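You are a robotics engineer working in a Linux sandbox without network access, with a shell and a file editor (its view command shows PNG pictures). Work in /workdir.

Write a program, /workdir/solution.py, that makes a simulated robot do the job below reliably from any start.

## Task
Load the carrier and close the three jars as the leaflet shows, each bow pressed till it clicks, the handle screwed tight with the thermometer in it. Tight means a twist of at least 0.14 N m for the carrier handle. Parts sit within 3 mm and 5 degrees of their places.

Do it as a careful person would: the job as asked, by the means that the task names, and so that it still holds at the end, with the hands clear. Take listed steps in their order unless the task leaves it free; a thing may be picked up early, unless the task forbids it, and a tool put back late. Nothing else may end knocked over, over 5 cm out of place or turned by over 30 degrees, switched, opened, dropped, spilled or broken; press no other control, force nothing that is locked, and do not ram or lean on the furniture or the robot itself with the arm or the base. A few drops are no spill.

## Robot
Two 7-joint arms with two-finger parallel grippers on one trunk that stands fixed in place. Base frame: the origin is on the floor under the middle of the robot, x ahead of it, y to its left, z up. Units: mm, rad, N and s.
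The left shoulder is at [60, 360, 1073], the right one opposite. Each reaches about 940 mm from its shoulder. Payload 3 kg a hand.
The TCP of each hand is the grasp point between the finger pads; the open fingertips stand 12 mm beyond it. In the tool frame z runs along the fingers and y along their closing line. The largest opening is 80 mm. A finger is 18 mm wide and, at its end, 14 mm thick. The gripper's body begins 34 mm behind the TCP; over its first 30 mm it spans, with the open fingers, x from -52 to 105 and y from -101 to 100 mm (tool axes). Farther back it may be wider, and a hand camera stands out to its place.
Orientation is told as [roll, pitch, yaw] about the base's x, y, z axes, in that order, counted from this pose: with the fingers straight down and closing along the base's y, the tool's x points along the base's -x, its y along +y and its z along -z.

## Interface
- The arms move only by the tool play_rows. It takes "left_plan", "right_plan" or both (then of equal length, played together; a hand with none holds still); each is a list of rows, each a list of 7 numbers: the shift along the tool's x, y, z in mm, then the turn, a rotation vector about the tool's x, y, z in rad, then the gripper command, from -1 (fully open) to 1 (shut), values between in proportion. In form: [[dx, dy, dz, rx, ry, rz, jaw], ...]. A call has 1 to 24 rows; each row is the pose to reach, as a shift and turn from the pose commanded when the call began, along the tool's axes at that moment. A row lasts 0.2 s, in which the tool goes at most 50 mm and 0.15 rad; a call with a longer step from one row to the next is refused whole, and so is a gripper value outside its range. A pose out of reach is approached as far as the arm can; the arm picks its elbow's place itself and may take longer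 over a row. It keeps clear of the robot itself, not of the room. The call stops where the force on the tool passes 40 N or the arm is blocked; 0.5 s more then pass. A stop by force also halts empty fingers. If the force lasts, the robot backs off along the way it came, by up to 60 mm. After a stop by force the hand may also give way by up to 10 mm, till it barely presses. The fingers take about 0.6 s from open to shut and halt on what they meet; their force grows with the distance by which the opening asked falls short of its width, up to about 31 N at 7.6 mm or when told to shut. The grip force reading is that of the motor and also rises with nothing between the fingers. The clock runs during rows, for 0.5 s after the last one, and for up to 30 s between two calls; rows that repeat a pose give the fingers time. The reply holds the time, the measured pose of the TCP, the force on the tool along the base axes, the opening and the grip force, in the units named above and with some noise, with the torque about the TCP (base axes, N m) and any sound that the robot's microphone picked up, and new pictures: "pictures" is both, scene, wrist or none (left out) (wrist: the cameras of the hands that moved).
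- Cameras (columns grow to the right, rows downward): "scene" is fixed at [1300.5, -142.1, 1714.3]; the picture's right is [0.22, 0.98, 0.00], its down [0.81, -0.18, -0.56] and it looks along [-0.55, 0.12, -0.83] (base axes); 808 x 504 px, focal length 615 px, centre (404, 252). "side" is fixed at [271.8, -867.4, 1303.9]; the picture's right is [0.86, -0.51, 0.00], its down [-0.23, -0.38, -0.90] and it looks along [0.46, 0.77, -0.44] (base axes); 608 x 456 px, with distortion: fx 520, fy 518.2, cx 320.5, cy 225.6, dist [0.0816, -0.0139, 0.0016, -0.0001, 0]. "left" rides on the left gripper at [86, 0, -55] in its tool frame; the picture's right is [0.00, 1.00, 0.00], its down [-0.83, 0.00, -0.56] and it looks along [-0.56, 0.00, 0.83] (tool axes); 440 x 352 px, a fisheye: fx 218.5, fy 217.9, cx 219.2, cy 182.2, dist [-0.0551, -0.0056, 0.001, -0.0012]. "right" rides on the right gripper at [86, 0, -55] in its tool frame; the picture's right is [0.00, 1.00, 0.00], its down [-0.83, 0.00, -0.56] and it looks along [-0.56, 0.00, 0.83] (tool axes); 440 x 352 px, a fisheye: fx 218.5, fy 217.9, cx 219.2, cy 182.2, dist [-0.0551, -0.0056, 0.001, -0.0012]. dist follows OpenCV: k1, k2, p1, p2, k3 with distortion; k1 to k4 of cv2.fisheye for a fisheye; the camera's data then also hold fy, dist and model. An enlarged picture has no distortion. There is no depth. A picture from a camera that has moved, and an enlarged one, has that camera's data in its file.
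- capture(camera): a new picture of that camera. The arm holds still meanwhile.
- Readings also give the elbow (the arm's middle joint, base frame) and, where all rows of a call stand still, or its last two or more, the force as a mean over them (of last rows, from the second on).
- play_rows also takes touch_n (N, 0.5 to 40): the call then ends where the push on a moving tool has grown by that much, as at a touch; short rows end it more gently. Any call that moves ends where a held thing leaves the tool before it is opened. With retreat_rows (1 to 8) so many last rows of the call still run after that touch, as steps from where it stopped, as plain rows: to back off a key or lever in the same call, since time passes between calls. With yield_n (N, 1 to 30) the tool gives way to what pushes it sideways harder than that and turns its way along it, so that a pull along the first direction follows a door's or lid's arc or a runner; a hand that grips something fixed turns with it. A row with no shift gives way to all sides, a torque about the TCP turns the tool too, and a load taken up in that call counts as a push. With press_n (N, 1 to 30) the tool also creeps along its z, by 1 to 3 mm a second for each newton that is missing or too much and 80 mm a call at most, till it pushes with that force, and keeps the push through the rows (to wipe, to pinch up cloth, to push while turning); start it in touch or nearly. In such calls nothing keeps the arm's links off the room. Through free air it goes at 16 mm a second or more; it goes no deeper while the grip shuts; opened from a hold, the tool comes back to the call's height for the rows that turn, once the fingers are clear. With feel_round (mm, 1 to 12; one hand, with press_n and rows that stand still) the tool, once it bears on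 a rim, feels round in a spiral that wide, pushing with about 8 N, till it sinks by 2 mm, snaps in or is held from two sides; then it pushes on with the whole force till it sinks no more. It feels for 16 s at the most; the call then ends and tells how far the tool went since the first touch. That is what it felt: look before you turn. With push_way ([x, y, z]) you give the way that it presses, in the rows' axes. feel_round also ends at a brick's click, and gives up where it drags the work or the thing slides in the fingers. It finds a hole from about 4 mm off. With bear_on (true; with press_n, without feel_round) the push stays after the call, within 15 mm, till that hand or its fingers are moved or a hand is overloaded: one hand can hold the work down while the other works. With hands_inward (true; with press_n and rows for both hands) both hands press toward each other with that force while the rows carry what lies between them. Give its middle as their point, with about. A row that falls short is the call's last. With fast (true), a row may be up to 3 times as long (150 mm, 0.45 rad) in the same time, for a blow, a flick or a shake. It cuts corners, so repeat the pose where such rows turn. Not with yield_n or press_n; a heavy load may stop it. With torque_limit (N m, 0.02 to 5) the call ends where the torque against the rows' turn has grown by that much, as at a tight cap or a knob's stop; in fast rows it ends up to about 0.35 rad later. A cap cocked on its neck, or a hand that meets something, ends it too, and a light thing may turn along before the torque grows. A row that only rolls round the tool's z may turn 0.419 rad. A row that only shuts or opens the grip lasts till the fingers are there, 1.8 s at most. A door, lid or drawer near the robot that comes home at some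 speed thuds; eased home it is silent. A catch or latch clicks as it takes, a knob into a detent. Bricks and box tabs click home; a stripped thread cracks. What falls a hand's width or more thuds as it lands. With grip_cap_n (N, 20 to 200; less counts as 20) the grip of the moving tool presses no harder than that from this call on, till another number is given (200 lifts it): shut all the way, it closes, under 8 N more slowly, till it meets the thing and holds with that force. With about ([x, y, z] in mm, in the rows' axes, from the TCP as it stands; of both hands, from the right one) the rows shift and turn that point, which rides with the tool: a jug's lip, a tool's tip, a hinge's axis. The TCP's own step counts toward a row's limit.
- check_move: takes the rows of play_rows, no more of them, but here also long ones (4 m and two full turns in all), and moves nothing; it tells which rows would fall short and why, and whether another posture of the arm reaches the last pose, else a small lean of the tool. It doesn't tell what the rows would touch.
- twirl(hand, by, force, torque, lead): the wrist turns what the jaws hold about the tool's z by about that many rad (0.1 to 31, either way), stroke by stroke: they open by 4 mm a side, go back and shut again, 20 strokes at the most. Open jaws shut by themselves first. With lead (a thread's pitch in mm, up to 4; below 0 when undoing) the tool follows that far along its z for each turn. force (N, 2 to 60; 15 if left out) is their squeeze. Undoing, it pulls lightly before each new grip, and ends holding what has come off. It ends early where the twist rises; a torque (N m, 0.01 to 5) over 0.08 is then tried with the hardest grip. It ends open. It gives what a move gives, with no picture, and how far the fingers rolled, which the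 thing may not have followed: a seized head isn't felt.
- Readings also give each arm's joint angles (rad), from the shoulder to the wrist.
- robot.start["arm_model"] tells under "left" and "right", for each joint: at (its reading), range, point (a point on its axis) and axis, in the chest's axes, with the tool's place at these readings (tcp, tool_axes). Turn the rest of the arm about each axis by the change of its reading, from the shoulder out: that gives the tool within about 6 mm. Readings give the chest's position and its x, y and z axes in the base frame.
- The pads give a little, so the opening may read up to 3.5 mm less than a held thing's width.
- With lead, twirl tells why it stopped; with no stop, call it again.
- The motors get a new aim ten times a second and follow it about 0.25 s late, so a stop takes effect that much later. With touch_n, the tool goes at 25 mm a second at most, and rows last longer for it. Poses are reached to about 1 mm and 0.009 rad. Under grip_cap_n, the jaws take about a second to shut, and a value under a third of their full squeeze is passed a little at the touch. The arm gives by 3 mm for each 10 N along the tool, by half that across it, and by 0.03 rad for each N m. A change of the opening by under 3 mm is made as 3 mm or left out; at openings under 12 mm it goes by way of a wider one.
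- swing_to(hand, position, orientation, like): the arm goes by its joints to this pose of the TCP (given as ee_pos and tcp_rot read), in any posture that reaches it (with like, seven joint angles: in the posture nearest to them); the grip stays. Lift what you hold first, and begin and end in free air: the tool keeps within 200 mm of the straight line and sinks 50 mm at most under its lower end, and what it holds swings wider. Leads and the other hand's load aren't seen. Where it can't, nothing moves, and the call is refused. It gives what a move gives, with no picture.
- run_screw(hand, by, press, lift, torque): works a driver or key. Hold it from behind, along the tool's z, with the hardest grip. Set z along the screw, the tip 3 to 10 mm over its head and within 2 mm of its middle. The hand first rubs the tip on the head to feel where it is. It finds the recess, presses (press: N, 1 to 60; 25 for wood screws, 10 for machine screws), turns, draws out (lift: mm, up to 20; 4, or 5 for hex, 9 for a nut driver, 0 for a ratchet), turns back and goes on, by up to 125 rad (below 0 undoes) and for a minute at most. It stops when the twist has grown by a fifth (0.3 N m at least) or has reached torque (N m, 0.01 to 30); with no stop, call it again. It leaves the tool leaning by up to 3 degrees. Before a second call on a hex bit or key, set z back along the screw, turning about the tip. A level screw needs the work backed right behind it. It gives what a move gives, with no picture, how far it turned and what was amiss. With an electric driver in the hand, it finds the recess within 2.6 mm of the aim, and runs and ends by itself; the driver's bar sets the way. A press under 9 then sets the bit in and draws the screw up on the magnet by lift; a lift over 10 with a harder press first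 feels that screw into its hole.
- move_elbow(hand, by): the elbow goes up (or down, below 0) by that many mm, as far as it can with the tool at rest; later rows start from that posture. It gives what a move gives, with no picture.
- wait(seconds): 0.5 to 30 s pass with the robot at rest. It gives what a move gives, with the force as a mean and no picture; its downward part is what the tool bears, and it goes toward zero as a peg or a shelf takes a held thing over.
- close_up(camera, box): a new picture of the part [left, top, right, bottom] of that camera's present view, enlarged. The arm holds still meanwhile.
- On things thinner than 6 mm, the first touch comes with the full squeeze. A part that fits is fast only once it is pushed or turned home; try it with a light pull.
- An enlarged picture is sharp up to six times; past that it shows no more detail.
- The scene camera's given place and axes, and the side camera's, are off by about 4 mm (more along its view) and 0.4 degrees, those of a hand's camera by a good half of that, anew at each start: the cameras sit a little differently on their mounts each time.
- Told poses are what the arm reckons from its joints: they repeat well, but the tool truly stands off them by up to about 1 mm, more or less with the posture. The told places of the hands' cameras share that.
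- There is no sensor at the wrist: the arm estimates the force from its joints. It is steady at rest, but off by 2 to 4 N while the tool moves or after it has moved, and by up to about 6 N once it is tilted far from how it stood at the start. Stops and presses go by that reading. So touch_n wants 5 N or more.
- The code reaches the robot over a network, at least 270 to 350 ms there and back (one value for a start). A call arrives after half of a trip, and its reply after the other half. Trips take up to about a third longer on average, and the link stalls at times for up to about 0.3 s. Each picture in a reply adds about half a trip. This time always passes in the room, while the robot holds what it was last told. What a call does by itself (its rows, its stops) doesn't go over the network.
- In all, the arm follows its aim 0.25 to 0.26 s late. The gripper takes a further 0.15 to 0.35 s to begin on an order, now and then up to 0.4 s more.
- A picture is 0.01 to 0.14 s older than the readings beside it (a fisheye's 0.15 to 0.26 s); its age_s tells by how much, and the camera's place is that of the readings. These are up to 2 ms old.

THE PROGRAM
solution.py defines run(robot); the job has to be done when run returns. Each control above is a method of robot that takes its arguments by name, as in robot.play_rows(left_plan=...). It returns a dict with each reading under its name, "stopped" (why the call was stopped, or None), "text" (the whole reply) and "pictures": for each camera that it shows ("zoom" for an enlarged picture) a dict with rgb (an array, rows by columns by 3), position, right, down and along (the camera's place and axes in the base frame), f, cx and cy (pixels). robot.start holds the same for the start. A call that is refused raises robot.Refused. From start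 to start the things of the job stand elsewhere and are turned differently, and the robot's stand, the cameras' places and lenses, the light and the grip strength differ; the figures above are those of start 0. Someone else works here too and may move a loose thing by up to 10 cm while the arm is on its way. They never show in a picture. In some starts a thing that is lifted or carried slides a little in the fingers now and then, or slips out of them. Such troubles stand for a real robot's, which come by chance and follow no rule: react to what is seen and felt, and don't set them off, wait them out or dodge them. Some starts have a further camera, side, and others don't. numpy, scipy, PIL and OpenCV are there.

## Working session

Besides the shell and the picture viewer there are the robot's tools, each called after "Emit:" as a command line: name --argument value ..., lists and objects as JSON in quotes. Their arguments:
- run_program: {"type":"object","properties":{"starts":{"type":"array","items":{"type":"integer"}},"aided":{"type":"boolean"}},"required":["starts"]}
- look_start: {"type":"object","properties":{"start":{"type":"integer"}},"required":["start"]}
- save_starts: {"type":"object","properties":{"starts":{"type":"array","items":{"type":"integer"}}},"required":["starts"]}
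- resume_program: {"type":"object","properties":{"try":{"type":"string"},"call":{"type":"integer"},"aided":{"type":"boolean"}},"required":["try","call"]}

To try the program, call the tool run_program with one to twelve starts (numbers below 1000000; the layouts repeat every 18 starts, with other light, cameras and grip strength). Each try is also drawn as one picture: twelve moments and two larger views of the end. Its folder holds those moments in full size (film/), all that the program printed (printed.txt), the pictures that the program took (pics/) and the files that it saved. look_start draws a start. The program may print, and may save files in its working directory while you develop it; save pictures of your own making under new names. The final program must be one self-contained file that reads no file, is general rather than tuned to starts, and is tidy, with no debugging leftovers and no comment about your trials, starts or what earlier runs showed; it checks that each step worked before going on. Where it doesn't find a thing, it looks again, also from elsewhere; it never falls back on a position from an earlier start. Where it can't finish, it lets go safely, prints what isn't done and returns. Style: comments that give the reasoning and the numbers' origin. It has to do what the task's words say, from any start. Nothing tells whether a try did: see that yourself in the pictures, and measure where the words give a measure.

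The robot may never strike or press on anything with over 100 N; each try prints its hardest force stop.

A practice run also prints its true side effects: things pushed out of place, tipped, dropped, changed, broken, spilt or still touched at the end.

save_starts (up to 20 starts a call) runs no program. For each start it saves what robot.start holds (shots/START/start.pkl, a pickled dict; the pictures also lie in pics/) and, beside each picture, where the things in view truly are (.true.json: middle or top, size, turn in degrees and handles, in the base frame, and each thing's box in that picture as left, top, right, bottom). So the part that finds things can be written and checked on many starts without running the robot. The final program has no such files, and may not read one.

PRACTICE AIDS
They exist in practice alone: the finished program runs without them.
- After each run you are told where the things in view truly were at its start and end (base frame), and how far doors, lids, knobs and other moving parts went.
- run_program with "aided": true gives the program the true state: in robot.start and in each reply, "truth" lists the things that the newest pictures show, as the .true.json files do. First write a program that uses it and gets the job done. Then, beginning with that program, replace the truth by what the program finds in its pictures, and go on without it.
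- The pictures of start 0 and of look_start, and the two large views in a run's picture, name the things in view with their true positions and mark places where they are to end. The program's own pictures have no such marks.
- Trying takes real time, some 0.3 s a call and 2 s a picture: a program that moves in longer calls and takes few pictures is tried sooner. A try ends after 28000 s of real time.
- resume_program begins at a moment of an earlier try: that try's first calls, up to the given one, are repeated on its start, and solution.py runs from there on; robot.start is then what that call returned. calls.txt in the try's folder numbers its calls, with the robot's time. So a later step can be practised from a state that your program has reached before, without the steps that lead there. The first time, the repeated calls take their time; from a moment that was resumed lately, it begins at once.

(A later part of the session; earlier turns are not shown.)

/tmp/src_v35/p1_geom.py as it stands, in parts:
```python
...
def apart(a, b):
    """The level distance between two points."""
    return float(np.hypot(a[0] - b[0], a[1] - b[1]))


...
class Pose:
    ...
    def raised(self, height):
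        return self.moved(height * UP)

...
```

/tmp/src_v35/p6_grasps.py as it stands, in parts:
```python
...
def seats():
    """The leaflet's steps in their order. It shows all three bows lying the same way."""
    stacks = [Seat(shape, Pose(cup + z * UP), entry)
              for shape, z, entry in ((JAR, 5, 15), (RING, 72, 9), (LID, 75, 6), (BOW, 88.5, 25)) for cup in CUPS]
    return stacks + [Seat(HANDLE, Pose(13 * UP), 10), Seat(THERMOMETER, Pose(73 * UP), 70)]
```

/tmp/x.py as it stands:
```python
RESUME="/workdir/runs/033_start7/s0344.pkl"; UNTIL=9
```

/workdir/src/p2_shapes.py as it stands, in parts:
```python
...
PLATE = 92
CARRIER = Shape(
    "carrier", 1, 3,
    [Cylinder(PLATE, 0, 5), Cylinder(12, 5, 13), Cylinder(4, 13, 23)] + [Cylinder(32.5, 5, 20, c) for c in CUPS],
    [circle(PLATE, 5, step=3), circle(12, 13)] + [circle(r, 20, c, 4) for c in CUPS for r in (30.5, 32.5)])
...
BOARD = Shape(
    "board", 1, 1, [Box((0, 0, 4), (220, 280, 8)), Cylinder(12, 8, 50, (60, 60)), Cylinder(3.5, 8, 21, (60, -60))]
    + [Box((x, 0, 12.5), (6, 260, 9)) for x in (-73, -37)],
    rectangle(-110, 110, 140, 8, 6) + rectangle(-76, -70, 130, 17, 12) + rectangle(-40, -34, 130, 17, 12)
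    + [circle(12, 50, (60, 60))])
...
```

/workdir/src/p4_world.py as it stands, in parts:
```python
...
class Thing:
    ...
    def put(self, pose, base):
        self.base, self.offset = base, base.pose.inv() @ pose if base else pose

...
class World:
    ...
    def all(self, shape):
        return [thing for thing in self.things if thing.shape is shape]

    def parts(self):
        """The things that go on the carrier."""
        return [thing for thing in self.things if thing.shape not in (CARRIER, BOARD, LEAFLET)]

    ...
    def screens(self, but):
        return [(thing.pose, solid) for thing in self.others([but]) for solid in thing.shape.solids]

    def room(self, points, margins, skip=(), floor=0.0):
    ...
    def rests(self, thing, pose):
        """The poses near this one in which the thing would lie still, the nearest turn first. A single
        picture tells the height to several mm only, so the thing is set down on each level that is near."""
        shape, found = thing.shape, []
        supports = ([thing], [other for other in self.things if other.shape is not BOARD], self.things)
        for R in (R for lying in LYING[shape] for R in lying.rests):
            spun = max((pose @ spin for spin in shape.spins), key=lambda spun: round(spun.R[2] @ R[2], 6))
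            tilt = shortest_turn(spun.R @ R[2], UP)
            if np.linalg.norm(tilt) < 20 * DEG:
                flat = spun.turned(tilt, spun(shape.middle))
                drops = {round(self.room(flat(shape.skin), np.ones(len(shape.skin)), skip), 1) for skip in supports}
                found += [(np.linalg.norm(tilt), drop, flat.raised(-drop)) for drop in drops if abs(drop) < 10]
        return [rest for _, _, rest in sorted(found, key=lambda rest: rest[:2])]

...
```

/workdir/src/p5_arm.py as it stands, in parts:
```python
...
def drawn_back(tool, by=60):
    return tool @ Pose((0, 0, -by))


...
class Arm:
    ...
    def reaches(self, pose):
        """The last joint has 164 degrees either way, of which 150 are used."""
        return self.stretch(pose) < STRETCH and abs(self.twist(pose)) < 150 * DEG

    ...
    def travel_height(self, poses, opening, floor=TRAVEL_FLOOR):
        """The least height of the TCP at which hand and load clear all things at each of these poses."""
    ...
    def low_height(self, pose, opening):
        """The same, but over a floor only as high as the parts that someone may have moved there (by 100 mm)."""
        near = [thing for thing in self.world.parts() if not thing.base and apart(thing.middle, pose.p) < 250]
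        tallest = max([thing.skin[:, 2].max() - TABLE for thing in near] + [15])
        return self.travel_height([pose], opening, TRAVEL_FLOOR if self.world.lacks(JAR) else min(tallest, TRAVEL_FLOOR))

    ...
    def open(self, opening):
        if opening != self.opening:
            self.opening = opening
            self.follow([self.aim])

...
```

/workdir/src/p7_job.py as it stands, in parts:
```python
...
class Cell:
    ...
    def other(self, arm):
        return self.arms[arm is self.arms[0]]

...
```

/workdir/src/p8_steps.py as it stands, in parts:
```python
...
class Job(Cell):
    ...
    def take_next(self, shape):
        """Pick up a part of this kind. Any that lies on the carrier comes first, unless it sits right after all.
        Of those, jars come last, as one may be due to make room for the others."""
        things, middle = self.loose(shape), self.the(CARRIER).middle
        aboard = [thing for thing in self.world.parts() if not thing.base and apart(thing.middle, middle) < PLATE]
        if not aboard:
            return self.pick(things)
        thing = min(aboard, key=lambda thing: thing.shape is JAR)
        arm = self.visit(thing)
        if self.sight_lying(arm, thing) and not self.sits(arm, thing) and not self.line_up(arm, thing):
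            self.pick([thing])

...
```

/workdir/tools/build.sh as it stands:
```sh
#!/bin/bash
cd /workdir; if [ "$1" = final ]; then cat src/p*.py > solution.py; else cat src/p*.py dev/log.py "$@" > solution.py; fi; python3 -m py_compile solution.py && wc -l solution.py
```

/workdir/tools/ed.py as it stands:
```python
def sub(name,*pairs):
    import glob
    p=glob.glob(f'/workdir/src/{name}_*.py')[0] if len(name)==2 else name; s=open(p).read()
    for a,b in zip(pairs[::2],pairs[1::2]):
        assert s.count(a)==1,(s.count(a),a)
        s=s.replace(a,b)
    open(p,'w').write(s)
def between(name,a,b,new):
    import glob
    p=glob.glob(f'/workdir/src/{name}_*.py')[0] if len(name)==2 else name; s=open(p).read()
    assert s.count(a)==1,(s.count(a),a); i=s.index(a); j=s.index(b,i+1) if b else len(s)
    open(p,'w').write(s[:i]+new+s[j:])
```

```bash
cd /workdir && cat > /tmp/e3.py <<'EOF'
exec(open('/workdir/tools/ed.py').read())
between('p7', '''                lift = max(giver.low_height(give''', '''                if giver.reaches(give.raised(lift))''', '''                # Both hands keep clear of things as they draw back; from there, the empty one travels.
                lifts = [arm.low_height(pose, 80) - pose.p[2] for arm, tool in ((giver, give), (taker, take))
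                         for pose in (tool, drawn_back(tool, 30), drawn_back(tool))]
                lift = max(*lifts, taker.travel_height([drawn_back(take)], grasp.opening) - drawn_back(take).p[2])
''')
EOF
python3 /tmp/e3.py && tools/build.sh && (C=1 timeout 500 python3 tools/sim.py 24 39 1 1 > /tmp/a.txt 2>&1 &) ; C=1 timeout 500 python3 tools/sim.py 12 23 1 1 > /tmp/b.txt 2>&1; sleep 70; cat /tmp/a.txt /tmp/b.txt | grep -E "BAD|FAIL|CRASH" | cut -c1-260; wc -l /tmp/a.txt /tmp/b.txt; ls runs/033_start2/s03*.pkl runs/033_start1/s02*.pkl runs/035_start37/s02*.pkl | tr '\n' ' ' | sed 's/runs\/03._start[0-9]*\///g'
```

```text
1928 solution.py
24 FAIL 440 picks 19 12s ['drop ring [ 649. -335.  759.] z1.0'] ['no handle is to be seen']
28 FAIL 394 picks 15 10s [] ['no handle is to be seen']
12 FAIL 90 picks 6 7s ['move jar [966. 244. 778.]'] ['there is no way to take the jar', 'jar r913 dc382 z778 up1.0']
  17 /tmp/a.txt
  12 /tmp/b.txt
  29 total
s0200.pkl s0202.pkl s0230.pkl s0233.pkl s0235.pkl s0237.pkl s0239.pkl s0241.pkl s0246.pkl s0251.pkl s0252.pkl s0260.pkl s0262.pkl s0266.pkl s0277.pkl s0283.pkl s0290.pkl s0292.pkl s0296.pkl s0304.pkl s0310.pkl s0317.pkl s0320.pkl s0348.pkl s0354.pkl s0359.pkl s0364.pkl s0369.pkl s0374.pkl s0379.pkl s0384.pkl s0385.pkl s0393.pkl s0395.pkl s0398.pkl s0215.pkl s0227.pkl s0235.pkl s0246.pkl s0253.pkl s0264.pkl s0271.pkl s0283.pkl s0291.pkl 
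```

```bash
cd /workdir && echo 'RESUME="/workdir/runs/033_start2/s0348.pkl"; UNTIL=7' > /tmp/x.py; tools/build.sh /tmp/x.py; cat tools/sum.sh
```

```text
1929 solution.py
#!/bin/bash
# tools/sum.sh RUNPREFIX : troubles and outcome per start
for d in $(ls -d /workdir/runs/$1_start* | sort -V); do echo "== $(basename $d) $(tail -1 $d/printed.txt | cut -c1-120) | maxJ3 $(grep -o 'J=\[[^]]*\]' $d/log.txt | tr -d 'J=[] ' | awk -F, '{a=$2<0?-$2:$2; if(a>m)m=a} END{print m}')"; grep "^TROUBLE\|^Traceback\|^[A-Za-z]*Error" $d/log.txt | cut -c9-150 | head -${2:-5}; done
```

Emit:
resume_program --try "033_start2" --call 348

```text
start 2: the program ran to its end; ended at 1017 s after 136 calls; force stops 0; side effects: none; picture: runs/036_start2/film.png
truly, at the start (base frame, mm): jar carrier middle [739.0, -105.0, 751.0], turned -89.0 degrees; small jar of apricots middle [589.0, -139.0, 778.0], turned -124.0 degrees; rubber ring middle [625.0, -274.0, 758.0], turned -89.0 degrees; glass lid middle [658.0, 326.0, 746.0], turned -69.0 degrees; small jar of apricots middle [587.0, 57.0, 778.0], turned -74.0 degrees; rubber ring middle [715.0, -273.0, 758.0], turned -89.0 degrees; glass lid middle [827.0, 194.0, 746.0], turned 118.0 degrees; small jar of apricots middle [779.0, 61.0, 778.0], turned 68.0 degrees; rubber ring middle [805.0, -271.0, 758.0], turned -89.0 degrees; glass lid middle [700.0, 167.0, 746.0], turned -92.0 degrees; dial thermometer middle [821.0, -522.0, 761.0], turned -76.0 degrees; spring bow middle [588.0, -42.0, 746.0], turned -90.0 degrees; spring bow middle [639.0, 245.0, 746.0], turned -5.0 degrees; spring bow middle [784.0, 333.0, 746.0], turned 82.0 degrees; carrier handle middle [872.0, -422.0, 758.0], turned -145.0 degrees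; draining board middle [716.0, -328.0, 765.0], turned -89.0 degrees
truly, at the end (base frame, mm): jar carrier middle [664.0, -65.0, 751.0], turned -94.0 degrees; small jar of apricots middle [634.0, -111.0, 783.0], turned -144.0 degrees; rubber ring middle [640.0, -15.0, 813.0], turned 146.0 degrees; glass lid middle [633.0, -111.0, 821.0], turned -58.0 degrees; small jar of apricots middle [720.0, -68.0, 783.0], turned -76.0 degrees; rubber ring middle [720.0, -68.0, 813.0], turned -38.0 degrees; glass lid middle [827.0, 194.0, 746.0], turned 118.0 degrees; small jar of apricots middle [640.0, -14.0, 783.0], turned 138.0 degrees; rubber ring middle [634.0, -111.0, 813.0], turned -152.0 degrees; glass lid middle [700.0, 167.0, 746.0], turned -92.0 degrees; dial thermometer middle [821.0, -522.0, 761.0], turned -76.0 degrees; spring bow middle [719.0, -620.0, 746.0], turned -135.0 degrees; spring bow middle [639.0, 245.0, 746.0], turned -5.0 degrees; spring bow middle [784.0, 333.0, 746.0], turned 82.0 degrees; carrier handle middle [872.0, -422.0, 758.0], turned -145.0 degrees; draining board middle [716.0, -328.0, 765.0], turned -89.0 degrees
not done: lid, lid, bow, bow, bow, handle, thermometer
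```

```bash
cd /workdir && grep -vE "^    c[0-9]|^mount" runs/036_start2/log.txt | cut -c1-150 | head -70; echo 'RESUME="/workdir/runs/033_start1/s0233.pkl"; UNTIL=9' > /tmp/x.py; tools/build.sh /tmp/x.py; grep -nE "^(TROUBLE|TRUTH|GAVE|DROP)" runs/033_start1/log.txt | cut -c1-140 | head -30
```

```text
visit ring@[636.0, -56.0, 778.0]
  v001 ring loose=[4.0, 4.0, 4.0, 6.0, 6.0, 0.0] m=0.94/1.0 at=[635.5, -55.4, 773.3] d=[-0.6, 0.5, -4.4] rot=[-0.7, 0.3, -0.0] 1.1s
  v002 carrier loose=[3.0, 3.0, 0.7, 0.0, 0.0, 2.0] m=0.97/1.0 at=[664.8, -64.3, 752.5] d=[-0.2, 0.3, 0.2] rot=[0.0, -0.0, 0.1] 0.2s
line_up right ring@[635.0, -55.0, 773.0]
pick ring@[635.0, -55.0, 773.0]
visit ring@[635.0, -55.0, 773.0]
  v003 ring loose=[4.0, 4.0, 4.0, 6.0, 6.0, 0.0] m=0.96/1.0 at=[636.1, -55.3, 773.3] d=[0.6, 0.0, 0.0] rot=[-0.1, 0.0, -0.1] 1.1s
make_room ring@[636.0, -55.0, 773.0] 
pick jar@[640.0, -14.0, 784.0]
  v004 jar loose=[4.0, 4.0, 0.5, 0.0, 0.0, 0.0] m=0.33/1.0 at=[642.3, -12.8, 778.7] d=[2.2, 1.2, 0.2] rot=[-0.0, 0.0, 0.0] 0.2s
  v004 jar loose=[4.0, 4.0, 4.0, 6.0, 6.0, 0.0] m=0.71/1.0 at=[641.2, -15.4, 783.4] d=[1.1, -1.3, -0.7] rot=[-2.4, 1.4, 0.0] 0.8s
  v004 jar loose=[4.0, 4.0, 0.5, 0.0, 0.0, 0.0] m=0.42/1.0 at=[641.2, -15.3, 778.4] d=[-0.0, 0.0, -0.1] rot=[0.0, -0.0, -0.0] 0.1s
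  v005 jar loose=[2.0, 2.0, 0.5, 0.0, 0.0, 0.0] m=0.45/1.0 at=[641.0, -15.0, 783.9] d=[-0.1, 0.4, 0.5] rot=[0.0, -0.0, -0.0] 0.1s
  GOT jar@[642.0, -15.0, 784.0] right role=0 spot=[0.0, 0.0, 50.0] lean=3 w=57.7 in tool [-0.0, 0.0, 10.9]
put_aside right
visit ring@[636.0, -55.0, 773.0]
  v006 ring loose=[4.0, 4.0, 4.0, 6.0, 6.0, 0.0] m=0.32/1.0 at=[636.4, -52.2, 767.1] d=[0.3, 3.1, -6.2] rot=[2.4, -5.2, -9.2] 1.2s
lose ring@[636.0, -55.0, 773.0]
find_part  ring 
  things v7 ways=1 
find_part  ring 
  things v8 ways=1 
find_part  ring 
  things v9 ways=1 
find_part  ring 
  things v17 ways=1 
find_part  ring 
  things v17 ways=15 ring@[644.0, -47.0, 762.0]/8
visit ring@[644.0, -47.0, 762.0]
  v018 ring loose=[4.0, 4.0, 0.5, 0.0, 0.0, 0.0] m=0.47/1.0 at=[642.9, -46.4, 765.5] d=[-1.4, 0.7, -0.1] rot=[-0.0, -0.0, 0.0] 0.2s
  v018 ring loose=[4.0, 4.0, 4.0, 6.0, 6.0, 0.0] m=0.98/1.0 at=[643.7, -46.2, 763.4] d=[-0.6, 0.9, 1.2] rot=[1.0, 3.6, -0.3] 1.1s
  v018 ring loose=[4.0, 4.0, 0.5, 0.0, 0.0, 0.0] m=0.46/1.0 at=[642.9, -46.4, 765.4] d=[-0.8, -0.3, -0.1] rot=[-0.0, -0.0, 0.0] 0.1s
  v019 carrier loose=[3.0, 3.0, 0.7, 0.0, 0.0, 2.0] m=0.97/1.0 at=[664.9, -64.2, 752.5] d=[0.1, 0.1, -0.1] rot=[0.0, -0.0, 0.0] 0.2s
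line_up right ring@[644.0, -46.0, 763.0]
pick ring@[644.0, -46.0, 763.0]
  v020 ring loose=[4.0, 4.0, 0.5, 0.0, 0.0, 0.0] m=0.73/1.0 at=[643.7, -45.8, 765.1] d=[0.0, 0.4, -0.4] rot=[-0.0, 0.0, 0.0] 0.2s
  v020 ring loose=[4.0, 4.0, 4.0, 6.0, 6.0, 0.0] m=0.99/1.0 at=[643.7, -45.8, 763.3] d=[0.0, 0.3, -0.1] rot=[0.2, 0.1, -0.0] 1.1s
  v020 ring loose=[4.0, 4.0, 0.5, 0.0, 0.0, 0.0] m=0.73/1.0 at=[643.7, -45.8, 765.1] d=[0.0, 0.1, -0.4] rot=[-0.0, 0.0, 0.0] 0.1s
  v021 ring loose=[2.0, 2.0, 0.5, 0.0, 0.0, 0.0] m=0.94/1.0 at=[643.6, -46.0, 763.5] d=[-0.1, -0.2, 0.2] rot=[0.0, 0.0, -0.0] 0.1s
  GOT ring@[643.0, -46.0, 763.0] right role=2 spot=[0.0, 26.0, 1.5] lean=25 w=4.1 in tool [-5.8, 0.0, 11.3]
put_aside right
pick jar@[601.0, -560.0, 780.0]
  v022 jar loose=[4.0, 4.0, 0.5, 0.0, 0.0, 0.0] m=0.88/1.0 at=[601.6, -556.3, 778.8] d=[1.0, 3.5, 0.3] rot=[0.0, 0.0, 0.0] 0.1s
  v023 jar loose=[2.0, 2.0, 0.5, 0.0, 0.0, 0.0] m=0.67/1.0 at=[601.2, -556.4, 778.8] d=[-0.4, -0.1, -0.1] rot=[0.0, -0.0, -0.0] 0.1s
  GOT jar@[601.0, -556.0, 779.0] right role=0 spot=[0.0, 0.0, 50.0] lean=0 w=56.8 in tool [0.3, -0.0, 6.8]
put_on right jar
  v024 carrier loose=[3.0, 3.0, 0.7, 0.0, 0.0, 2.0] m=0.81/1.0 at=[665.4, -64.1, 752.4] d=[0.4, 0.2, -0.1] rot=[0.0, -0.0, -0.1] 0.2s
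sight_held right jar@[641.0, -14.0, 820.0]
  v025 jar loose=[2.0, 1.0, 2.0, 1.5, 2.5, 0.0] m=0.70/1.0 at=[641.2, -13.7, 819.9] d=[0.2, 0.7, 0.2] rot=[0.4, 1.5, 0.0] 0.3s
  v025 jar loose=[5.0, 2.5, 5.0, 3.8, 6.2, 0.0] m=0.70/1.0 at=[641.2, -13.7, 819.9] d=[0.2, 0.8, 0.2] rot=[0.4, 1.5, 0.0] 1.0s
insert right  
check right jar@[641.0, -13.0, 783.0] 
  v026 jar loose=[1.5, 1.5, 1.0, 1.0, 1.0, 0.0] m=0.82/1.0 at=[641.3, -13.9, 783.9] d=[0.6, -0.2, 0.0] rot=[-0.0, -0.1, -0.0] 0.2s
  v027 carrier loose=[3.0, 3.0, 0.7, 0.0, 0.0, 2.0] m=0.82/1.0 at=[665.3, -64.0, 752.6] d=[-0.1, 0.0, 0.2] rot=[0.0, -0.0, 0.0] 0.2s
pick ring@[600.0, 100.0, 744.0]
  v028 ring loose=[4.0, 4.0, 0.5, 0.0, 0.0, 0.0] m=0.96/1.0 at=[600.5, 102.6, 742.4] d=[0.3, 2.6, 0.4] rot=[0.0, -0.0, -0.0] 0.2s
  v029 ring loose=[2.0, 2.0, 0.5, 0.0, 0.0, 0.0] m=0.95/1.0 at=[600.4, 102.7, 742.7] d=[-0.1, 0.0, 0.3] rot=[0.0, -0.0, -0.0] 0.1s
  GOT ring@[600.0, 103.0, 743.0] right role=0 spot=[0.0, 26.0, 1.5] lean=0 w=6.1 in tool [-0.5, 0.0, 10.2]
put_on right ring
  v030 carrier loose=[3.0, 3.0, 0.7, 0.0, 0.0, 2.0] m=0.92/1.0 at=[665.3, -64.0, 752.5] d=[0.0, 0.1, -0.0] rot=[0.0, -0.0, 0.1] 0.2s
sight_held right ring@[640.0, -13.0, 843.0]
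  v031 ring loose=[2.0, 1.0, 2.0, 1.5, 2.5, 0.0] m=0.88/1.0 at=[640.6, -14.2, 843.3] d=[1.0, -1.0, -0.2] rot=[0.3, -0.4, 0.0] 0.4s
check right ring@[641.0, -14.0, 824.0] 
  v032 ring loose=[1.5, 1.5, 1.0, 1.0, 1.0, 0.0] m=0.98/1.0 at=[641.1, -14.3, 814.6] d=[0.5, -0.6, 0.1] rot=[0.1, -0.0, -0.0] 0.2s
  v033 carrier loose=[3.0, 3.0, 0.7, 0.0, 0.0, 2.0] m=0.87/1.0 at=[665.4, -63.9, 752.7] d=[0.1, 0.1, 0.1] rot=[0.0, -0.0, -0.1] 0.2s
pick lid@[660.0, 324.0, 747.0],lid@[829.0, 194.0, 747.0],lid@[700.0, 167.0, 747.0]
  v034 lid loose=[4.0, 4.0, 0.5, 0.0, 0.0, 0.0] m=0.77/1.0 at=[659.0, 324.9, 747.4] d=[-0.6, 0.8, 0.4] rot=[-0.0, 0.0, 0.0] 0.2s
  v034 lid loose=[4.0, 4.0, 0.5, 0.0, 0.0, 0.0] m=0.77/1.0 at=[659.0, 324.9, 747.4] d=[-0.6, 0.8, 0.4] rot=[-0.0, 0.0, 0.0] 0.1s
  v035 lid loose=[2.0, 2.0, 0.5, 0.0, 0.0, 0.0] m=0.78/1.0 at=[659.2, 324.6, 748.0] d=[0.2, -0.3, 0.5] rot=[0.0, 0.0, -0.0] 0.1s
  GOT lid@[659.0, 325.0, 748.0] left role=0 spot=[0.0, 0.0, 4.0] lean=0 w=56.0 in tool [-0.8, -0.0, 9.1]
1929 solution.py
93:TROUBLE in pick after c67: the jar isn't between the fingers
101:TRUTH jar [597.0, 442.0, 778.0] tilt=0 r=453 v22+1 err=[1.0, 2.0, 1.0] tilt=0
268:DROP ring from [804.0, -158.0, 759.0] row 7
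271:TROUBLE in put_on after c202: the ring slipped from the right hand
299:TRUTH ring [761.0, -65.0, 752.0] tilt=22 r=94 v57+11 err=[-1.0, 1.0, 2.0] tilt=0
306:TROUBLE in make_room after c233: there is no way to take the ring
313:TROUBLE in make_room after c235: there is no way to take the ring
320:TROUBLE in make_room after c237: there is no way to take the ring
327:TROUBLE in make_room after c239: there is no way to take the ring
334:TROUBLE in make_room after c241: there is no way to take the ring
346:TROUBLE in make_room after c246: there is no way to take the ring
358:TROUBLE in make_room after c251: there is no way to take the ring
359:GAVE UP ring
374:DROP lid from [678.0, 337.0, 748.0] row 15
377:TROUBLE in put_on after c262: the lid slipped from the left hand
385:TRUTH lid [642.0, 70.0, 751.0] tilt=10 r=88 v81+1 err=[0.0, 4.0, 1.0] tilt=0
426:DROP lid from [619.0, 480.0, 747.0] row 17
429:TROUBLE in put_on after c292: the lid slipped from the left hand
437:TRUTH lid [632.0, 143.0, 746.0] tilt=0 r=158 v88+1 err=[1.0, 2.0, 1.0] tilt=0
476:DROP lid from [792.0, 301.0, 748.0] row 16
479:TROUBLE in put_on after c323: the lid slipped from the left hand
509:TRUTH lid [730.0, -21.0, 774.0] tilt=90 r=44 v97+11 err=[163.0, -222.0, -9.0] tilt=80
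572:TRUTH lid [730.0, -21.0, 774.0] tilt=90 r=44 v115+11 err=[162.0, -229.0, -10.0] tilt=80
600:TRUTH lid [730.0, -21.0, 774.0] tilt=90 r=44 v127+11 err=[158.0, -239.0, -6.0] tilt=80
628:TRUTH lid [730.0, -21.0, 774.0] tilt=90 r=44 v139+11 err=[163.0, -213.0, 7.0] tilt=80
658:TRUTH lid [730.0, -21.0, 774.0] tilt=90 r=44 v151+11 err=[157.0, -245.0, -9.0] tilt=82
686:TRUTH lid [730.0, -21.0, 774.0] tilt=90 r=44 v163+11 err=[-43.0, -32.0, 8.0] tilt=36
718:TRUTH lid [730.0, -21.0, 774.0] tilt=90 r=44 v175+11 err=[-43.0, -32.0, 9.0] tilt=36
754:TRUTH lid [730.0, -21.0, 774.0] tilt=90 r=44 v187+11 err=[6.0, 15.0, -4.0] tilt=75
786:TRUTH lid [730.0, -21.0, 774.0] tilt=90 r=44 v199+11 err=[-189.0, -544.0, 14.0] tilt=72
```

Emit:
resume_program --try "033_start1" --call 233

```text
start 1: the program ran to its end; ended at 2904 s after 775 calls; force stops 0; side effects: none; picture: runs/037_start1/film.png
truly, at the start (base frame, mm): jar carrier middle [777.0, 34.0, 751.0], turned -167.0 degrees; small jar of apricots middle [582.0, 498.0, 778.0], turned 27.0 degrees; rubber ring middle [630.0, -204.0, 758.0], turned -75.0 degrees; glass lid middle [679.0, 335.0, 746.0], turned -172.0 degrees; small jar of apricots middle [833.0, 196.0, 778.0], turned -102.0 degrees; rubber ring middle [717.0, -181.0, 758.0], turned -75.0 degrees; glass lid middle [792.0, 299.0, 746.0], turned 133.0 degrees; small jar of apricots middle [918.0, 380.0, 778.0], turned -106.0 degrees; rubber ring middle [805.0, -159.0, 758.0], turned -75.0 degrees; glass lid middle [610.0, 44.0, 746.0], turned 13.0 degrees; dial thermometer middle [889.0, -254.0, 769.0], turned -15.0 degrees; spring bow middle [571.0, 308.0, 746.0], turned -100.0 degrees; spring bow middle [697.0, 214.0, 746.0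], turned 89.0 degrees; spring bow middle [794.0, 479.0, 746.0], turned -137.0 degrees; carrier handle middle [657.0, -333.0, 762.0], turned -75.0 degrees; draining board middle [731.0, -235.0, 765.0], turned -75.0 degrees
truly, at the end (base frame, mm): jar carrier middle [690.0, -6.0, 751.0], turned -163.0 degrees; small jar of apricots middle [634.0, 6.0, 783.0], turned 107.0 degrees; rubber ring middle [635.0, 6.0, 813.0], turned -71.0 degrees; glass lid middle [679.0, 335.0, 746.0], turned -172.0 degrees; small jar of apricots middle [707.0, -60.0, 783.0], turned -41.0 degrees; rubber ring middle [706.0, -60.0, 813.0], turned -29.0 degrees; glass lid middle [792.0, 299.0, 746.0], turned 133.0 degrees; small jar of apricots middle [729.0, 35.0, 783.0], turned -164.0 degrees; rubber ring middle [761.0, -65.0, 752.0], turned -81.0 degrees; glass lid middle [701.0, 620.0, 746.0], turned 58.0 degrees; dial thermometer middle [893.0, -255.0, 769.0], turned -15.0 degrees; spring bow middle [571.0, 308.0, 746.0], turned -100.0 degrees; spring bow middle [697.0, 214.0, 746.0], turned 89.0 degrees; spring bow middle [794.0, 479.0, 746.0], turned -137.0 degrees; carrier handle middle [657.0, -333.0, 762.0], turned -75.0 degrees; draining board middle [731.0, -235.0, 765.0], turned -75.0 degrees
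again: the jar isn't between the fingers
again: no jar is to be seen
again: no jar is to be seen
again: no jar is to be seen
again: no jar is to be seen
again: no jar is to be seen
again: no jar is to be seen
again: the jar isn't between the fingers
stopped: a step fails again and again
not done: jar, ring, ring, lid, lid, lid, bow, bow, bow, handle, thermometer
```

```bash
cd /workdir && grep -vE "^    c[0-9]|^mount|^find_part" runs/037_start1/log.txt | cut -c1-150 | head -50
```

```text
pick ring@[760.0, -64.0, 753.0]
visit ring@[760.0, -64.0, 753.0]
  v001 ring loose=[4.0, 4.0, 4.0, 6.0, 6.0, 0.0] m=0.98/1.0 at=[759.9, -64.1, 753.3] d=[-0.2, 0.1, 0.5] rot=[0.3, 0.2, -0.1] 1.1s
make_room ring@[760.0, -64.0, 753.0] 
pick jar@[705.0, -58.0, 784.0]
  v002 jar loose=[4.0, 4.0, 0.5, 0.0, 0.0, 0.0] m=0.34/1.0 at=[705.4, -58.3, 778.7] d=[0.3, 0.2, 0.2] rot=[-0.0, 0.0, -0.0] 0.2s
  v002 jar loose=[4.0, 4.0, 4.0, 6.0, 6.0, 0.0] m=0.61/1.0 at=[705.2, -58.4, 783.7] d=[0.1, 0.0, 0.1] rot=[0.2, -0.3, -0.0] 0.8s
  v002 jar loose=[4.0, 4.0, 0.5, 0.0, 0.0, 0.0] m=0.34/1.0 at=[705.5, -58.2, 778.6] d=[0.3, 0.2, 0.2] rot=[-0.0, 0.0, -0.0] 0.1s
  v003 jar loose=[2.0, 2.0, 0.5, 0.0, 0.0, 0.0] m=0.62/1.0 at=[705.5, -58.3, 783.4] d=[0.3, 0.1, -0.3] rot=[0.0, 0.0, 0.0] 0.1s
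  GOT jar@[706.0, -59.0, 783.0] right role=0 spot=[0.0, 0.0, 50.0] lean=1 w=57.2 in tool [-0.5, 0.0, 9.3]
put_aside right
pick jar@[740.0, -481.0, 779.0]
  v004 jar loose=[4.0, 4.0, 0.5, 0.0, 0.0, 0.0] m=0.62/1.0 at=[738.3, -479.7, 778.6] d=[-1.4, 1.0, 0.1] rot=[0.0, -0.0, 0.0] 0.2s
  v004 jar loose=[4.0, 4.0, 4.0, 6.0, 6.0, 0.0] m=0.57/1.0 at=[736.9, -481.5, 782.1] d=[-2.8, -0.9, 3.5] rot=[-0.5, 0.4, -0.0] 0.8s
  v004 jar loose=[4.0, 4.0, 0.5, 0.0, 0.0, 0.0] m=0.62/1.0 at=[738.3, -479.7, 778.7] d=[1.4, 1.8, 0.1] rot=[0.0, -0.0, -0.0] 0.1s
  v005 jar loose=[2.0, 2.0, 0.5, 0.0, 0.0, 0.0] m=0.53/1.0 at=[738.5, -479.4, 778.5] d=[0.2, 0.2, -0.2] rot=[0.0, -0.0, 0.0] 0.1s
  GOT jar@[739.0, -479.0, 778.0] right role=0 spot=[0.0, 0.0, 50.0] lean=0 w=56.9 in tool [-0.9, 0.0, 6.9]
put_on right jar
  v006 carrier loose=[3.0, 3.0, 0.7, 0.0, 0.0, 2.0] m=0.87/1.0 at=[688.6, -5.1, 752.0] d=[-0.2, -0.2, -0.0] rot=[-0.0, 0.0, -0.1] 0.2s
sight_held right jar@[706.0, -59.0, 818.0]
  v007 jar loose=[2.0, 1.0, 2.0, 1.5, 2.5, 0.0] m=0.48/1.0 at=[704.4, -59.8, 818.3] d=[-1.3, -1.0, 0.6] rot=[-1.3, -0.3, -0.0] 0.4s
  v007 jar loose=[5.0, 2.5, 5.0, 3.8, 6.2, 0.0] m=0.47/1.0 at=[704.3, -60.0, 818.3] d=[-1.4, -1.2, 0.6] rot=[-1.4, -0.2, -0.0] 1.0s
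insert right  
check right jar@[704.0, -59.0, 784.0] 
  v008 jar loose=[1.5, 1.5, 1.0, 1.0, 1.0, 0.0] m=0.68/1.0 at=[705.3, -57.5, 783.5] d=[0.4, 1.2, 0.1] rot=[-0.0, 0.0, 0.0] 0.2s
  v008 jar loose=[4.0, 4.0, 4.0, 6.0, 6.0, 0.0] m=0.67/1.0 at=[705.3, -57.4, 783.5] d=[0.5, 1.3, -0.0] rot=[0.1, -0.0, 0.0] 0.9s
  v009 carrier loose=[3.0, 3.0, 0.7, 0.0, 0.0, 2.0] m=0.92/1.0 at=[688.9, -4.8, 751.9] d=[0.3, 0.3, -0.1] rot=[-0.0, -0.0, 0.1] 0.2s
visit ring@[705.0, -58.0, 814.0]
  v010 ring loose=[4.0, 4.0, 0.5, 0.0, 0.0, 0.0] m=0.95/1.0 at=[704.6, -56.9, 813.9] d=[-0.6, 1.5, -0.0] rot=[-0.0, 0.0, 0.0] 0.2s
  v011 carrier loose=[3.0, 3.0, 0.7, 0.0, 0.0, 2.0] m=0.93/1.0 at=[688.7, -4.7, 752.0] d=[-0.1, 0.1, 0.0] rot=[-0.0, 0.0, 0.0] 0.2s
pick ring@[760.0, -64.0, 753.0]
visit ring@[760.0, -64.0, 753.0]
  v012 ring loose=[4.0, 4.0, 4.0, 6.0, 6.0, 0.0] m=1.00/1.0 at=[759.8, -64.1, 753.5] d=[-0.1, -0.0, 0.2] rot=[-0.0, -0.1, 0.0] 1.1s
make_room ring@[760.0, -64.0, 754.0] 
pick jar@[705.0, -58.0, 783.0]
  v013 jar loose=[4.0, 4.0, 0.5, 0.0, 0.0, 0.0] m=0.31/1.0 at=[705.3, -57.3, 778.6] d=[0.2, 0.9, 0.1] rot=[0.0, 0.0, -0.0] 0.1s
  v013 jar loose=[4.0, 4.0, 4.0, 6.0, 6.0, 0.0] m=0.59/1.0 at=[705.3, -57.4, 783.5] d=[0.2, 0.9, 0.0] rot=[0.2, -0.4, -0.0] 0.8s
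  v013 jar loose=[4.0, 4.0, 0.5, 0.0, 0.0, 0.0] m=0.32/1.0 at=[705.3, -57.3, 778.6] d=[0.0, 0.1, 0.1] rot=[-0.0, -0.0, -0.0] 0.1s
  v014 jar loose=[2.0, 2.0, 0.5, 0.0, 0.0, 0.0] m=0.54/1.0 at=[705.9, -57.1, 783.3] d=[0.6, 0.2, -0.2] rot=[0.0, 0.0, 0.0] 0.1s
  GOT jar@[706.0, -58.0, 783.0] right role=0 spot=[0.0, 0.0, 50.0] lean=1 w=56.7 in tool [-0.8, 0.0, 10.1]
put_aside right
pick jar@[740.0, -480.0, 779.0]
  v015 jar loose=[4.0, 4.0, 0.5, 0.0, 0.0, 0.0] m=0.58/1.0 at=[738.6, -479.7, 778.7] d=[-1.8, 0.2, 0.2] rot=[0.0, -0.0, -0.0] 0.2s
  v015 jar loose=[4.0, 4.0, 4.0, 6.0, 6.0, 0.0] m=0.54/1.0 at=[736.6, -480.2, 780.9] d=[-3.8, -0.4, 2.0] rot=[-0.0, 1.2, -0.0] 0.8s
  v015 jar loose=[4.0, 4.0, 0.5, 0.0, 0.0, 0.0] m=0.58/1.0 at=[738.5, -479.7, 778.7] d=[1.9, 0.5, 0.2] rot=[0.0, -0.0, 0.0] 0.1s
  v016 jar loose=[2.0, 2.0, 0.5, 0.0, 0.0, 0.0] m=0.55/1.0 at=[738.9, -479.7, 778.5] d=[0.3, -0.1, -0.2] rot=[0.0, -0.0, 0.0] 0.1s
  GOT jar@[739.0, -480.0, 778.0] right role=0 spot=[0.0, 0.0, 50.0] lean=0 w=56.7 in tool [-0.5, -0.0, 8.1]
put_on right jar
  v017 carrier loose=[3.0, 3.0, 0.7, 0.0, 0.0, 2.0] m=0.87/1.0 at=[688.7, -5.1, 751.8] d=[-0.0, -0.4, -0.1] rot=[-0.0, -0.0, -0.1] 0.2s
sight_held right jar@[705.0, -58.0, 818.0]
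```

```bash
cd /workdir && cat > /tmp/e4.py <<'EOF'
exec(open('/workdir/tools/ed.py').read())
sub('p4', '''        return [(thing.pose, solid) for thing in self.others([but]) for solid in thing.shape.solids]
''', '''        """What may hide parts of this thing. A jar shows through the hole of the ring that rides on it."""
        others = self.others([but])
        return [(thing.pose, solid) for thing in self.things if thing is not but
                for solid in (thing.shape.solids if thing in others else thing.shape.opaque)]
''')
sub('p8', '''Any that lies on the carrier comes first, unless it sits right after all.''', '''Any that lies on or at the carrier comes first, unless it sits right after all.''',
'''        aboard = [thing for thing in self.world.parts() if not thing.base and apart(thing.middle, middle) < PLATE]
''', '''        aboard = [thing for thing in self.world.parts()
                  if not thing.base and np.hypot(*(thing.skin - middle)[:, :2].T).min() < PLATE + 5]
''')
EOF
python3 /tmp/e4.py; grep -nE "^TROUBLE" -B4 runs/037_start1/log.txt | grep -v "    c[0-9]" | cut -c1-150 | head -8;  echo 'RESUME="/workdir/runs/033_start1/s0233.pkl"; UNTIL=6' > /tmp/x.py; tools/build.sh /tmp/x.py
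```

```text
380-  v113 jar loose=[2.0, 2.0, 0.5, 0.0, 0.0, 0.0] m=0.24/1.0 at=[698.1, -62.5, 798.0] d=[-1.2, 0.2, 0.1] rot=[0.0, -0.0, -0.0] 0.1s
381:TROUBLE in pick after c551: the jar isn't between the fingers
--
743-  v280 jar loose=[2.0, 2.0, 0.5, 0.0, 0.0, 0.0] m=0.23/1.0 at=[696.9, -60.4, 798.1] d=[-1.8, 0.4, 0.1] rot=[0.0, -0.0, -0.0] 0.1s
744:TROUBLE in pick after c961: the jar isn't between the fingers
1933 solution.py
```

Emit:
resume_program --try "033_start1" --call 233

```text
start 1: the program ran to its end; ended at 710 s after 97 calls; force stops 0; side effects: none; picture: runs/038_start1/film.png
truly, at the start (base frame, mm): jar carrier middle [777.0, 34.0, 751.0], turned -167.0 degrees; small jar of apricots middle [582.0, 498.0, 778.0], turned 27.0 degrees; rubber ring middle [630.0, -204.0, 758.0], turned -75.0 degrees; glass lid middle [679.0, 335.0, 746.0], turned -172.0 degrees; small jar of apricots middle [833.0, 196.0, 778.0], turned -102.0 degrees; rubber ring middle [717.0, -181.0, 758.0], turned -75.0 degrees; glass lid middle [792.0, 299.0, 746.0], turned 133.0 degrees; small jar of apricots middle [918.0, 380.0, 778.0], turned -106.0 degrees; rubber ring middle [805.0, -159.0, 758.0], turned -75.0 degrees; glass lid middle [610.0, 44.0, 746.0], turned 13.0 degrees; dial thermometer middle [889.0, -254.0, 769.0], turned -15.0 degrees; spring bow middle [571.0, 308.0, 746.0], turned -100.0 degrees; spring bow middle [697.0, 214.0, 746.0], turned 89.0 degrees; spring bow middle [794.0, 479.0, 746.0], turned -137.0 degrees; carrier handle middle [657.0, -333.0, 762.0], turned -75.0 degrees; draining board middle [731.0, -235.0, 765.0], turned -75.0 degrees
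truly, at the end (base frame, mm): jar carrier middle [689.0, -6.0, 751.0], turned -163.0 degrees; small jar of apricots middle [634.0, 6.0, 783.0], turned 107.0 degrees; rubber ring middle [634.0, 6.0, 813.0], turned -71.0 degrees; glass lid middle [679.0, 335.0, 746.0], turned -172.0 degrees; small jar of apricots middle [704.0, -59.0, 783.0], turned -100.0 degrees; rubber ring middle [704.0, -59.0, 813.0], turned -87.0 degrees; glass lid middle [792.0, 299.0, 746.0], turned 133.0 degrees; small jar of apricots middle [729.0, 35.0, 783.0], turned -165.0 degrees; rubber ring middle [729.0, 34.0, 813.0], turned -44.0 degrees; glass lid middle [701.0, 620.0, 746.0], turned 58.0 degrees; dial thermometer middle [893.0, -255.0, 769.0], turned -15.0 degrees; spring bow middle [571.0, 308.0, 746.0], turned -100.0 degrees; spring bow middle [697.0, 214.0, 746.0], turned 89.0 degrees; spring bow middle [794.0, 479.0, 746.0], turned -137.0 degrees; carrier handle middle [657.0, -333.0, 762.0], turned -75.0 degrees; draining board middle [731.0, -235.0, 765.0], turned -75.0 degrees
again: the right hand missed the ring
not done: lid, lid, lid, bow, bow, bow, handle, thermometer
```

```bash
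cd /workdir && cat > /tmp/e5.py <<'EOF'
exec(open('/workdir/tools/ed.py').read())
sub('p4', '''        supports = ([thing], [other for other in self.things if other.shape is not BOARD], self.things)
''', '''        on_plate = any(apart(carrier.middle, pose(shape.middle)) < PLATE for carrier in self.all(CARRIER) if carrier is not thing)
        # On all that is there, on the board alone, or on the table or the carrier's plate: what to skip, and the floor.
        supports = (([thing], 0), ([other for other in self.things if other.shape is not BOARD], 0), (self.things, 5 * on_plate))
''', '''np.ones(len(shape.skin)), skip), 1) for skip in supports}''', '''np.ones(len(shape.skin)), *support), 1) for support in supports}''')
EOF
python3 /tmp/e5.py; grep -E " jar loose|TROUBLE| ring loose|GOT" runs/038_start1/log.txt | cut -c1-110 | head -30;  echo 'RESUME="/workdir/runs/035_start37/s0215.pkl"; UNTIL=6' > /tmp/x.py; tools/build.sh /tmp/x.py
```

```text
  v001 ring loose=[4.0, 4.0, 4.0, 6.0, 6.0, 0.0] m=0.98/1.0 at=[759.9, -64.2, 753.3] d=[-0.2, -0.0, 0.4] rot=[
  v003 ring loose=[4.0, 4.0, 4.0, 6.0, 6.0, 0.0] m=0.98/1.0 at=[759.3, -64.1, 753.3] d=[-0.6, 0.0, -0.0] rot=[
  v004 jar loose=[4.0, 4.0, 0.5, 0.0, 0.0, 0.0] m=0.35/1.0 at=[707.4, -57.8, 778.6] d=[2.2, 1.0, 0.1] rot=[-0.
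  v004 jar loose=[4.0, 4.0, 4.0, 6.0, 6.0, 0.0] m=0.90/1.0 at=[705.2, -58.5, 783.6] d=[0.0, 0.2, 0.2] rot=[0.2
  v004 jar loose=[4.0, 4.0, 0.5, 0.0, 0.0, 0.0] m=0.37/1.0 at=[707.3, -57.8, 778.6] d=[2.1, 0.7, 0.1] rot=[-0.
  v005 jar loose=[2.0, 2.0, 0.5, 0.0, 0.0, 0.0] m=0.67/1.0 at=[705.4, -58.4, 783.5] d=[0.2, 0.2, -0.1] rot=[0.
  GOT jar@[706.0, -59.0, 783.0] right role=0 spot=[0.0, 0.0, 50.0] lean=0 w=57.2 in tool [-0.5, -0.0, 9.3]
  v006 ring loose=[4.0, 4.0, 4.0, 6.0, 6.0, 0.0] m=0.97/1.0 at=[760.4, -64.4, 752.9] d=[1.0, -0.2, -0.4] rot=[
  v008 ring loose=[4.0, 4.0, 4.0, 6.0, 6.0, 0.0] m=0.97/1.0 at=[760.3, -63.8, 753.1] d=[-0.0, 0.6, 0.2] rot=[0
  v009 ring loose=[2.0, 2.0, 0.5, 0.0, 0.0, 0.0] m=0.96/1.0 at=[760.0, -64.0, 752.9] d=[-0.3, -0.2, -0.2] rot=
TROUBLE in pick after c265: the right hand missed the ring
  v010 ring loose=[4.0, 4.0, 4.0, 6.0, 6.0, 0.0] m=0.94/1.0 at=[765.3, -68.4, 746.1] d=[5.3, -4.4, -6.8] rot=[
  v010 ring loose=[4.0, 4.0, 0.5, 0.0, 0.0, 0.0] m=0.60/1.0 at=[766.0, -68.1, 742.1] d=[0.7, 0.3, 0.0] rot=[0.
  v012 ring loose=[4.0, 4.0, 0.5, 0.0, 0.0, 0.0] m=0.69/1.0 at=[766.2, -66.8, 742.0] d=[0.9, 1.6, -0.1] rot=[0
  v012 ring loose=[4.0, 4.0, 4.0, 6.0, 6.0, 0.0] m=0.94/1.0 at=[765.8, -67.8, 746.0] d=[0.5, 0.6, -0.1] rot=[0
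  v012 ring loose=[4.0, 4.0, 0.5, 0.0, 0.0, 0.0] m=0.70/1.0 at=[766.2, -66.8, 741.9] d=[0.5, 1.1, -0.1] rot=[0
  v013 ring loose=[2.0, 2.0, 0.5, 0.0, 0.0, 0.0] m=0.95/1.0 at=[765.6, -68.0, 745.7] d=[-0.2, -0.2, -0.3] rot=
  GOT ring@[766.0, -68.0, 743.0] right role=0 spot=[0.0, 26.0, 1.5] lean=2 w=6.0 in tool [0.5, -0.0, 11.0]
  v014 jar loose=[4.0, 4.0, 0.5, 0.0, 0.0, 0.0] m=0.86/1.0 at=[739.7, -479.4, 778.6] d=[-1.1, 1.3, 0.1] rot=[-
  v015 jar loose=[2.0, 2.0, 0.5, 0.0, 0.0, 0.0] m=0.68/1.0 at=[739.8, -479.2, 778.3] d=[0.1, 0.3, -0.3] rot=[0
  GOT jar@[740.0, -479.0, 778.0] right role=0 spot=[0.0, 0.0, 50.0] lean=0 w=58.2 in tool [-0.5, -0.0, 7.4]
  v017 jar loose=[2.0, 1.0, 2.0, 1.5, 2.5, 0.0] m=0.54/1.0 at=[705.7, -59.8, 817.4] d=[-0.3, 0.2, -0.6] rot=[-
  v017 jar loose=[5.0, 2.5, 5.0, 3.8, 6.2, 0.0] m=0.59/1.0 at=[704.6, -62.7, 819.6] d=[-1.4, -2.7, 1.7] rot=[-
  v018 jar loose=[1.5, 1.5, 1.0, 1.0, 1.0, 0.0] m=0.85/1.0 at=[703.6, -58.2, 783.5] d=[-0.7, 0.5, 0.0] rot=[0.
  v020 ring loose=[4.0, 4.0, 0.5, 0.0, 0.0, 0.0] m=0.97/1.0 at=[703.0, -57.9, 814.0] d=[-1.2, 0.7, -0.1] rot=[
  v022 ring loose=[4.0, 4.0, 0.5, 0.0, 0.0, 0.0] m=0.93/1.0 at=[601.2, -558.5, 742.2] d=[-0.1, 1.6, 0.1] rot=[
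  v023 ring loose=[2.0, 2.0, 0.5, 0.0, 0.0, 0.0] m=0.94/1.0 at=[601.3, -558.6, 742.0] d=[0.1, -0.1, -0.2] rot=
  GOT ring@[601.0, -559.0, 742.0] right role=0 spot=[0.0, 26.0, 1.5] lean=0 w=6.0 in tool [0.3, 0.0, 10.8]
  v025 ring loose=[2.0, 1.0, 2.0, 1.5, 2.5, 0.0] m=0.81/1.0 at=[725.3, 36.9, 841.8] d=[-1.7, 1.7, -0.5] rot=[0
  v026 ring loose=[1.5, 1.5, 1.0, 1.0, 1.0, 0.0] m=0.97/1.0 at=[727.4, 35.8, 814.1] d=[0.6, 0.2, 0.0] rot=[-0.
1935 solution.py
```

Emit:
resume_program --try "035_start37" --call 215

```text
start 37: the program ran to its end; ended at 529 s after 47 calls; force stops 0; side effects: none; picture: runs/039_start37/film.png
truly, at the start (base frame, mm): jar carrier middle [777.0, 34.0, 751.0], turned -167.0 degrees; small jar of apricots middle [582.0, 498.0, 778.0], turned 27.0 degrees; rubber ring middle [630.0, -204.0, 758.0], turned -75.0 degrees; glass lid middle [679.0, 335.0, 746.0], turned -172.0 degrees; small jar of apricots middle [833.0, 196.0, 778.0], turned -102.0 degrees; rubber ring middle [717.0, -181.0, 758.0], turned -75.0 degrees; glass lid middle [792.0, 299.0, 746.0], turned 133.0 degrees; small jar of apricots middle [918.0, 380.0, 778.0], turned -106.0 degrees; rubber ring middle [805.0, -159.0, 758.0], turned -75.0 degrees; glass lid middle [610.0, 44.0, 746.0], turned 13.0 degrees; dial thermometer middle [889.0, -254.0, 769.0], turned -15.0 degrees; spring bow middle [571.0, 308.0, 746.0], turned -100.0 degrees; spring bow middle [697.0, 214.0, 746.0], turned 89.0 degrees; spring bow middle [794.0, 479.0, 746.0], turned -137.0 degrees; carrier handle middle [657.0, -333.0, 762.0], turned -75.0 degrees; draining board middle [731.0, -235.0, 765.0], turned -75.0 degrees
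truly, at the end (base frame, mm): jar carrier middle [693.0, -2.0, 751.0], turned -162.0 degrees; small jar of apricots middle [638.0, 11.0, 783.0], turned -15.0 degrees; rubber ring middle [638.0, 10.0, 813.0], turned -87.0 degrees; glass lid middle [679.0, 335.0, 746.0], turned -172.0 degrees; small jar of apricots middle [709.0, -56.0, 783.0], turned -99.0 degrees; rubber ring middle [709.0, -56.0, 813.0], turned -72.0 degrees; glass lid middle [792.0, 299.0, 746.0], turned 133.0 degrees; small jar of apricots middle [731.0, 40.0, 783.0], turned -137.0 degrees; rubber ring middle [731.0, 39.0, 813.0], turned -89.0 degrees; glass lid middle [699.0, 620.0, 746.0], turned 58.0 degrees; dial thermometer middle [893.0, -255.0, 769.0], turned -15.0 degrees; spring bow middle [571.0, 308.0, 746.0], turned -100.0 degrees; spring bow middle [697.0, 214.0, 746.0], turned 89.0 degrees; spring bow middle [794.0, 479.0, 746.0], turned -137.0 degrees; carrier handle middle [657.0, -333.0, 762.0], turned -75.0 degrees; draining board middle [732.0, -235.0, 765.0], turned -76.0 degrees
again: the left hand missed the ring
again: the ring doesn't sit right
not done: lid, lid, lid, bow, bow, bow, handle, thermometer
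```

```bash
cd /workdir && cat > /tmp/x.py <<'EOF'
RESUME="/workdir/runs/035_start37/s0227.pkl"; UNTIL=6
_r0=_restore
def _restore(J,f):
    _r0(J,f); s=min((s for s in J.seats[3:6]),key=lambda s:apart(s.thing.middle,(731,40))); t=s.thing; t.put(t.pose,None)
    ts=[x.thing for x in J.seats[3:6]]; s.thing=None
EOF
tools/build.sh /tmp/x.py
```

```text
1939 solution.py
```

Emit:
resume_program --try "035_start37" --call 227

```text
start 37: the program ran to its end; ended at 1815 s after 557 calls; force stops 0; side effects: none; picture: runs/040_start37/film.png
truly, at the start (base frame, mm): jar carrier middle [777.0, 34.0, 751.0], turned -167.0 degrees; small jar of apricots middle [582.0, 498.0, 778.0], turned 27.0 degrees; rubber ring middle [630.0, -204.0, 758.0], turned -75.0 degrees; glass lid middle [679.0, 335.0, 746.0], turned -172.0 degrees; small jar of apricots middle [833.0, 196.0, 778.0], turned -102.0 degrees; rubber ring middle [717.0, -181.0, 758.0], turned -75.0 degrees; glass lid middle [792.0, 299.0, 746.0], turned 133.0 degrees; small jar of apricots middle [918.0, 380.0, 778.0], turned -106.0 degrees; rubber ring middle [805.0, -159.0, 758.0], turned -75.0 degrees; glass lid middle [610.0, 44.0, 746.0], turned 13.0 degrees; dial thermometer middle [889.0, -254.0, 769.0], turned -15.0 degrees; spring bow middle [571.0, 308.0, 746.0], turned -100.0 degrees; spring bow middle [697.0, 214.0, 746.0], turned 89.0 degrees; spring bow middle [794.0, 479.0, 746.0], turned -137.0 degrees; carrier handle middle [657.0, -333.0, 762.0], turned -75.0 degrees; draining board middle [731.0, -235.0, 765.0], turned -75.0 degrees
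truly, at the end (base frame, mm): jar carrier middle [693.0, -1.0, 751.0], turned -162.0 degrees; small jar of apricots middle [638.0, 11.0, 783.0], turned -15.0 degrees; rubber ring middle [638.0, 11.0, 813.0], turned -86.0 degrees; glass lid middle [679.0, 335.0, 746.0], turned -172.0 degrees; small jar of apricots middle [710.0, -54.0, 783.0], turned -99.0 degrees; rubber ring middle [710.0, -54.0, 813.0], turned -72.0 degrees; glass lid middle [792.0, 299.0, 746.0], turned 133.0 degrees; small jar of apricots middle [730.0, 41.0, 783.0], turned -152.0 degrees; rubber ring middle [725.0, 12.0, 789.0], turned 169.0 degrees; glass lid middle [699.0, 620.0, 746.0], turned 58.0 degrees; dial thermometer middle [893.0, -255.0, 769.0], turned -15.0 degrees; spring bow middle [571.0, 308.0, 746.0], turned -100.0 degrees; spring bow middle [697.0, 214.0, 746.0], turned 89.0 degrees; spring bow middle [794.0, 479.0, 746.0], turned -137.0 degrees; carrier handle middle [657.0, -333.0, 762.0], turned -75.0 degrees; draining board middle [732.0, -235.0, 765.0], turned -76.0 degrees
again: no ring is to be seen
again: no ring is to be seen
again: no ring is to be seen
again: no ring is to be seen
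again: no ring is to be seen
again: no ring is to be seen
again: no ring is to be seen
again: no ring is to be seen
stopped: a step fails again and again
not done: ring, lid, lid, lid, bow, bow, bow, handle, thermometer
```

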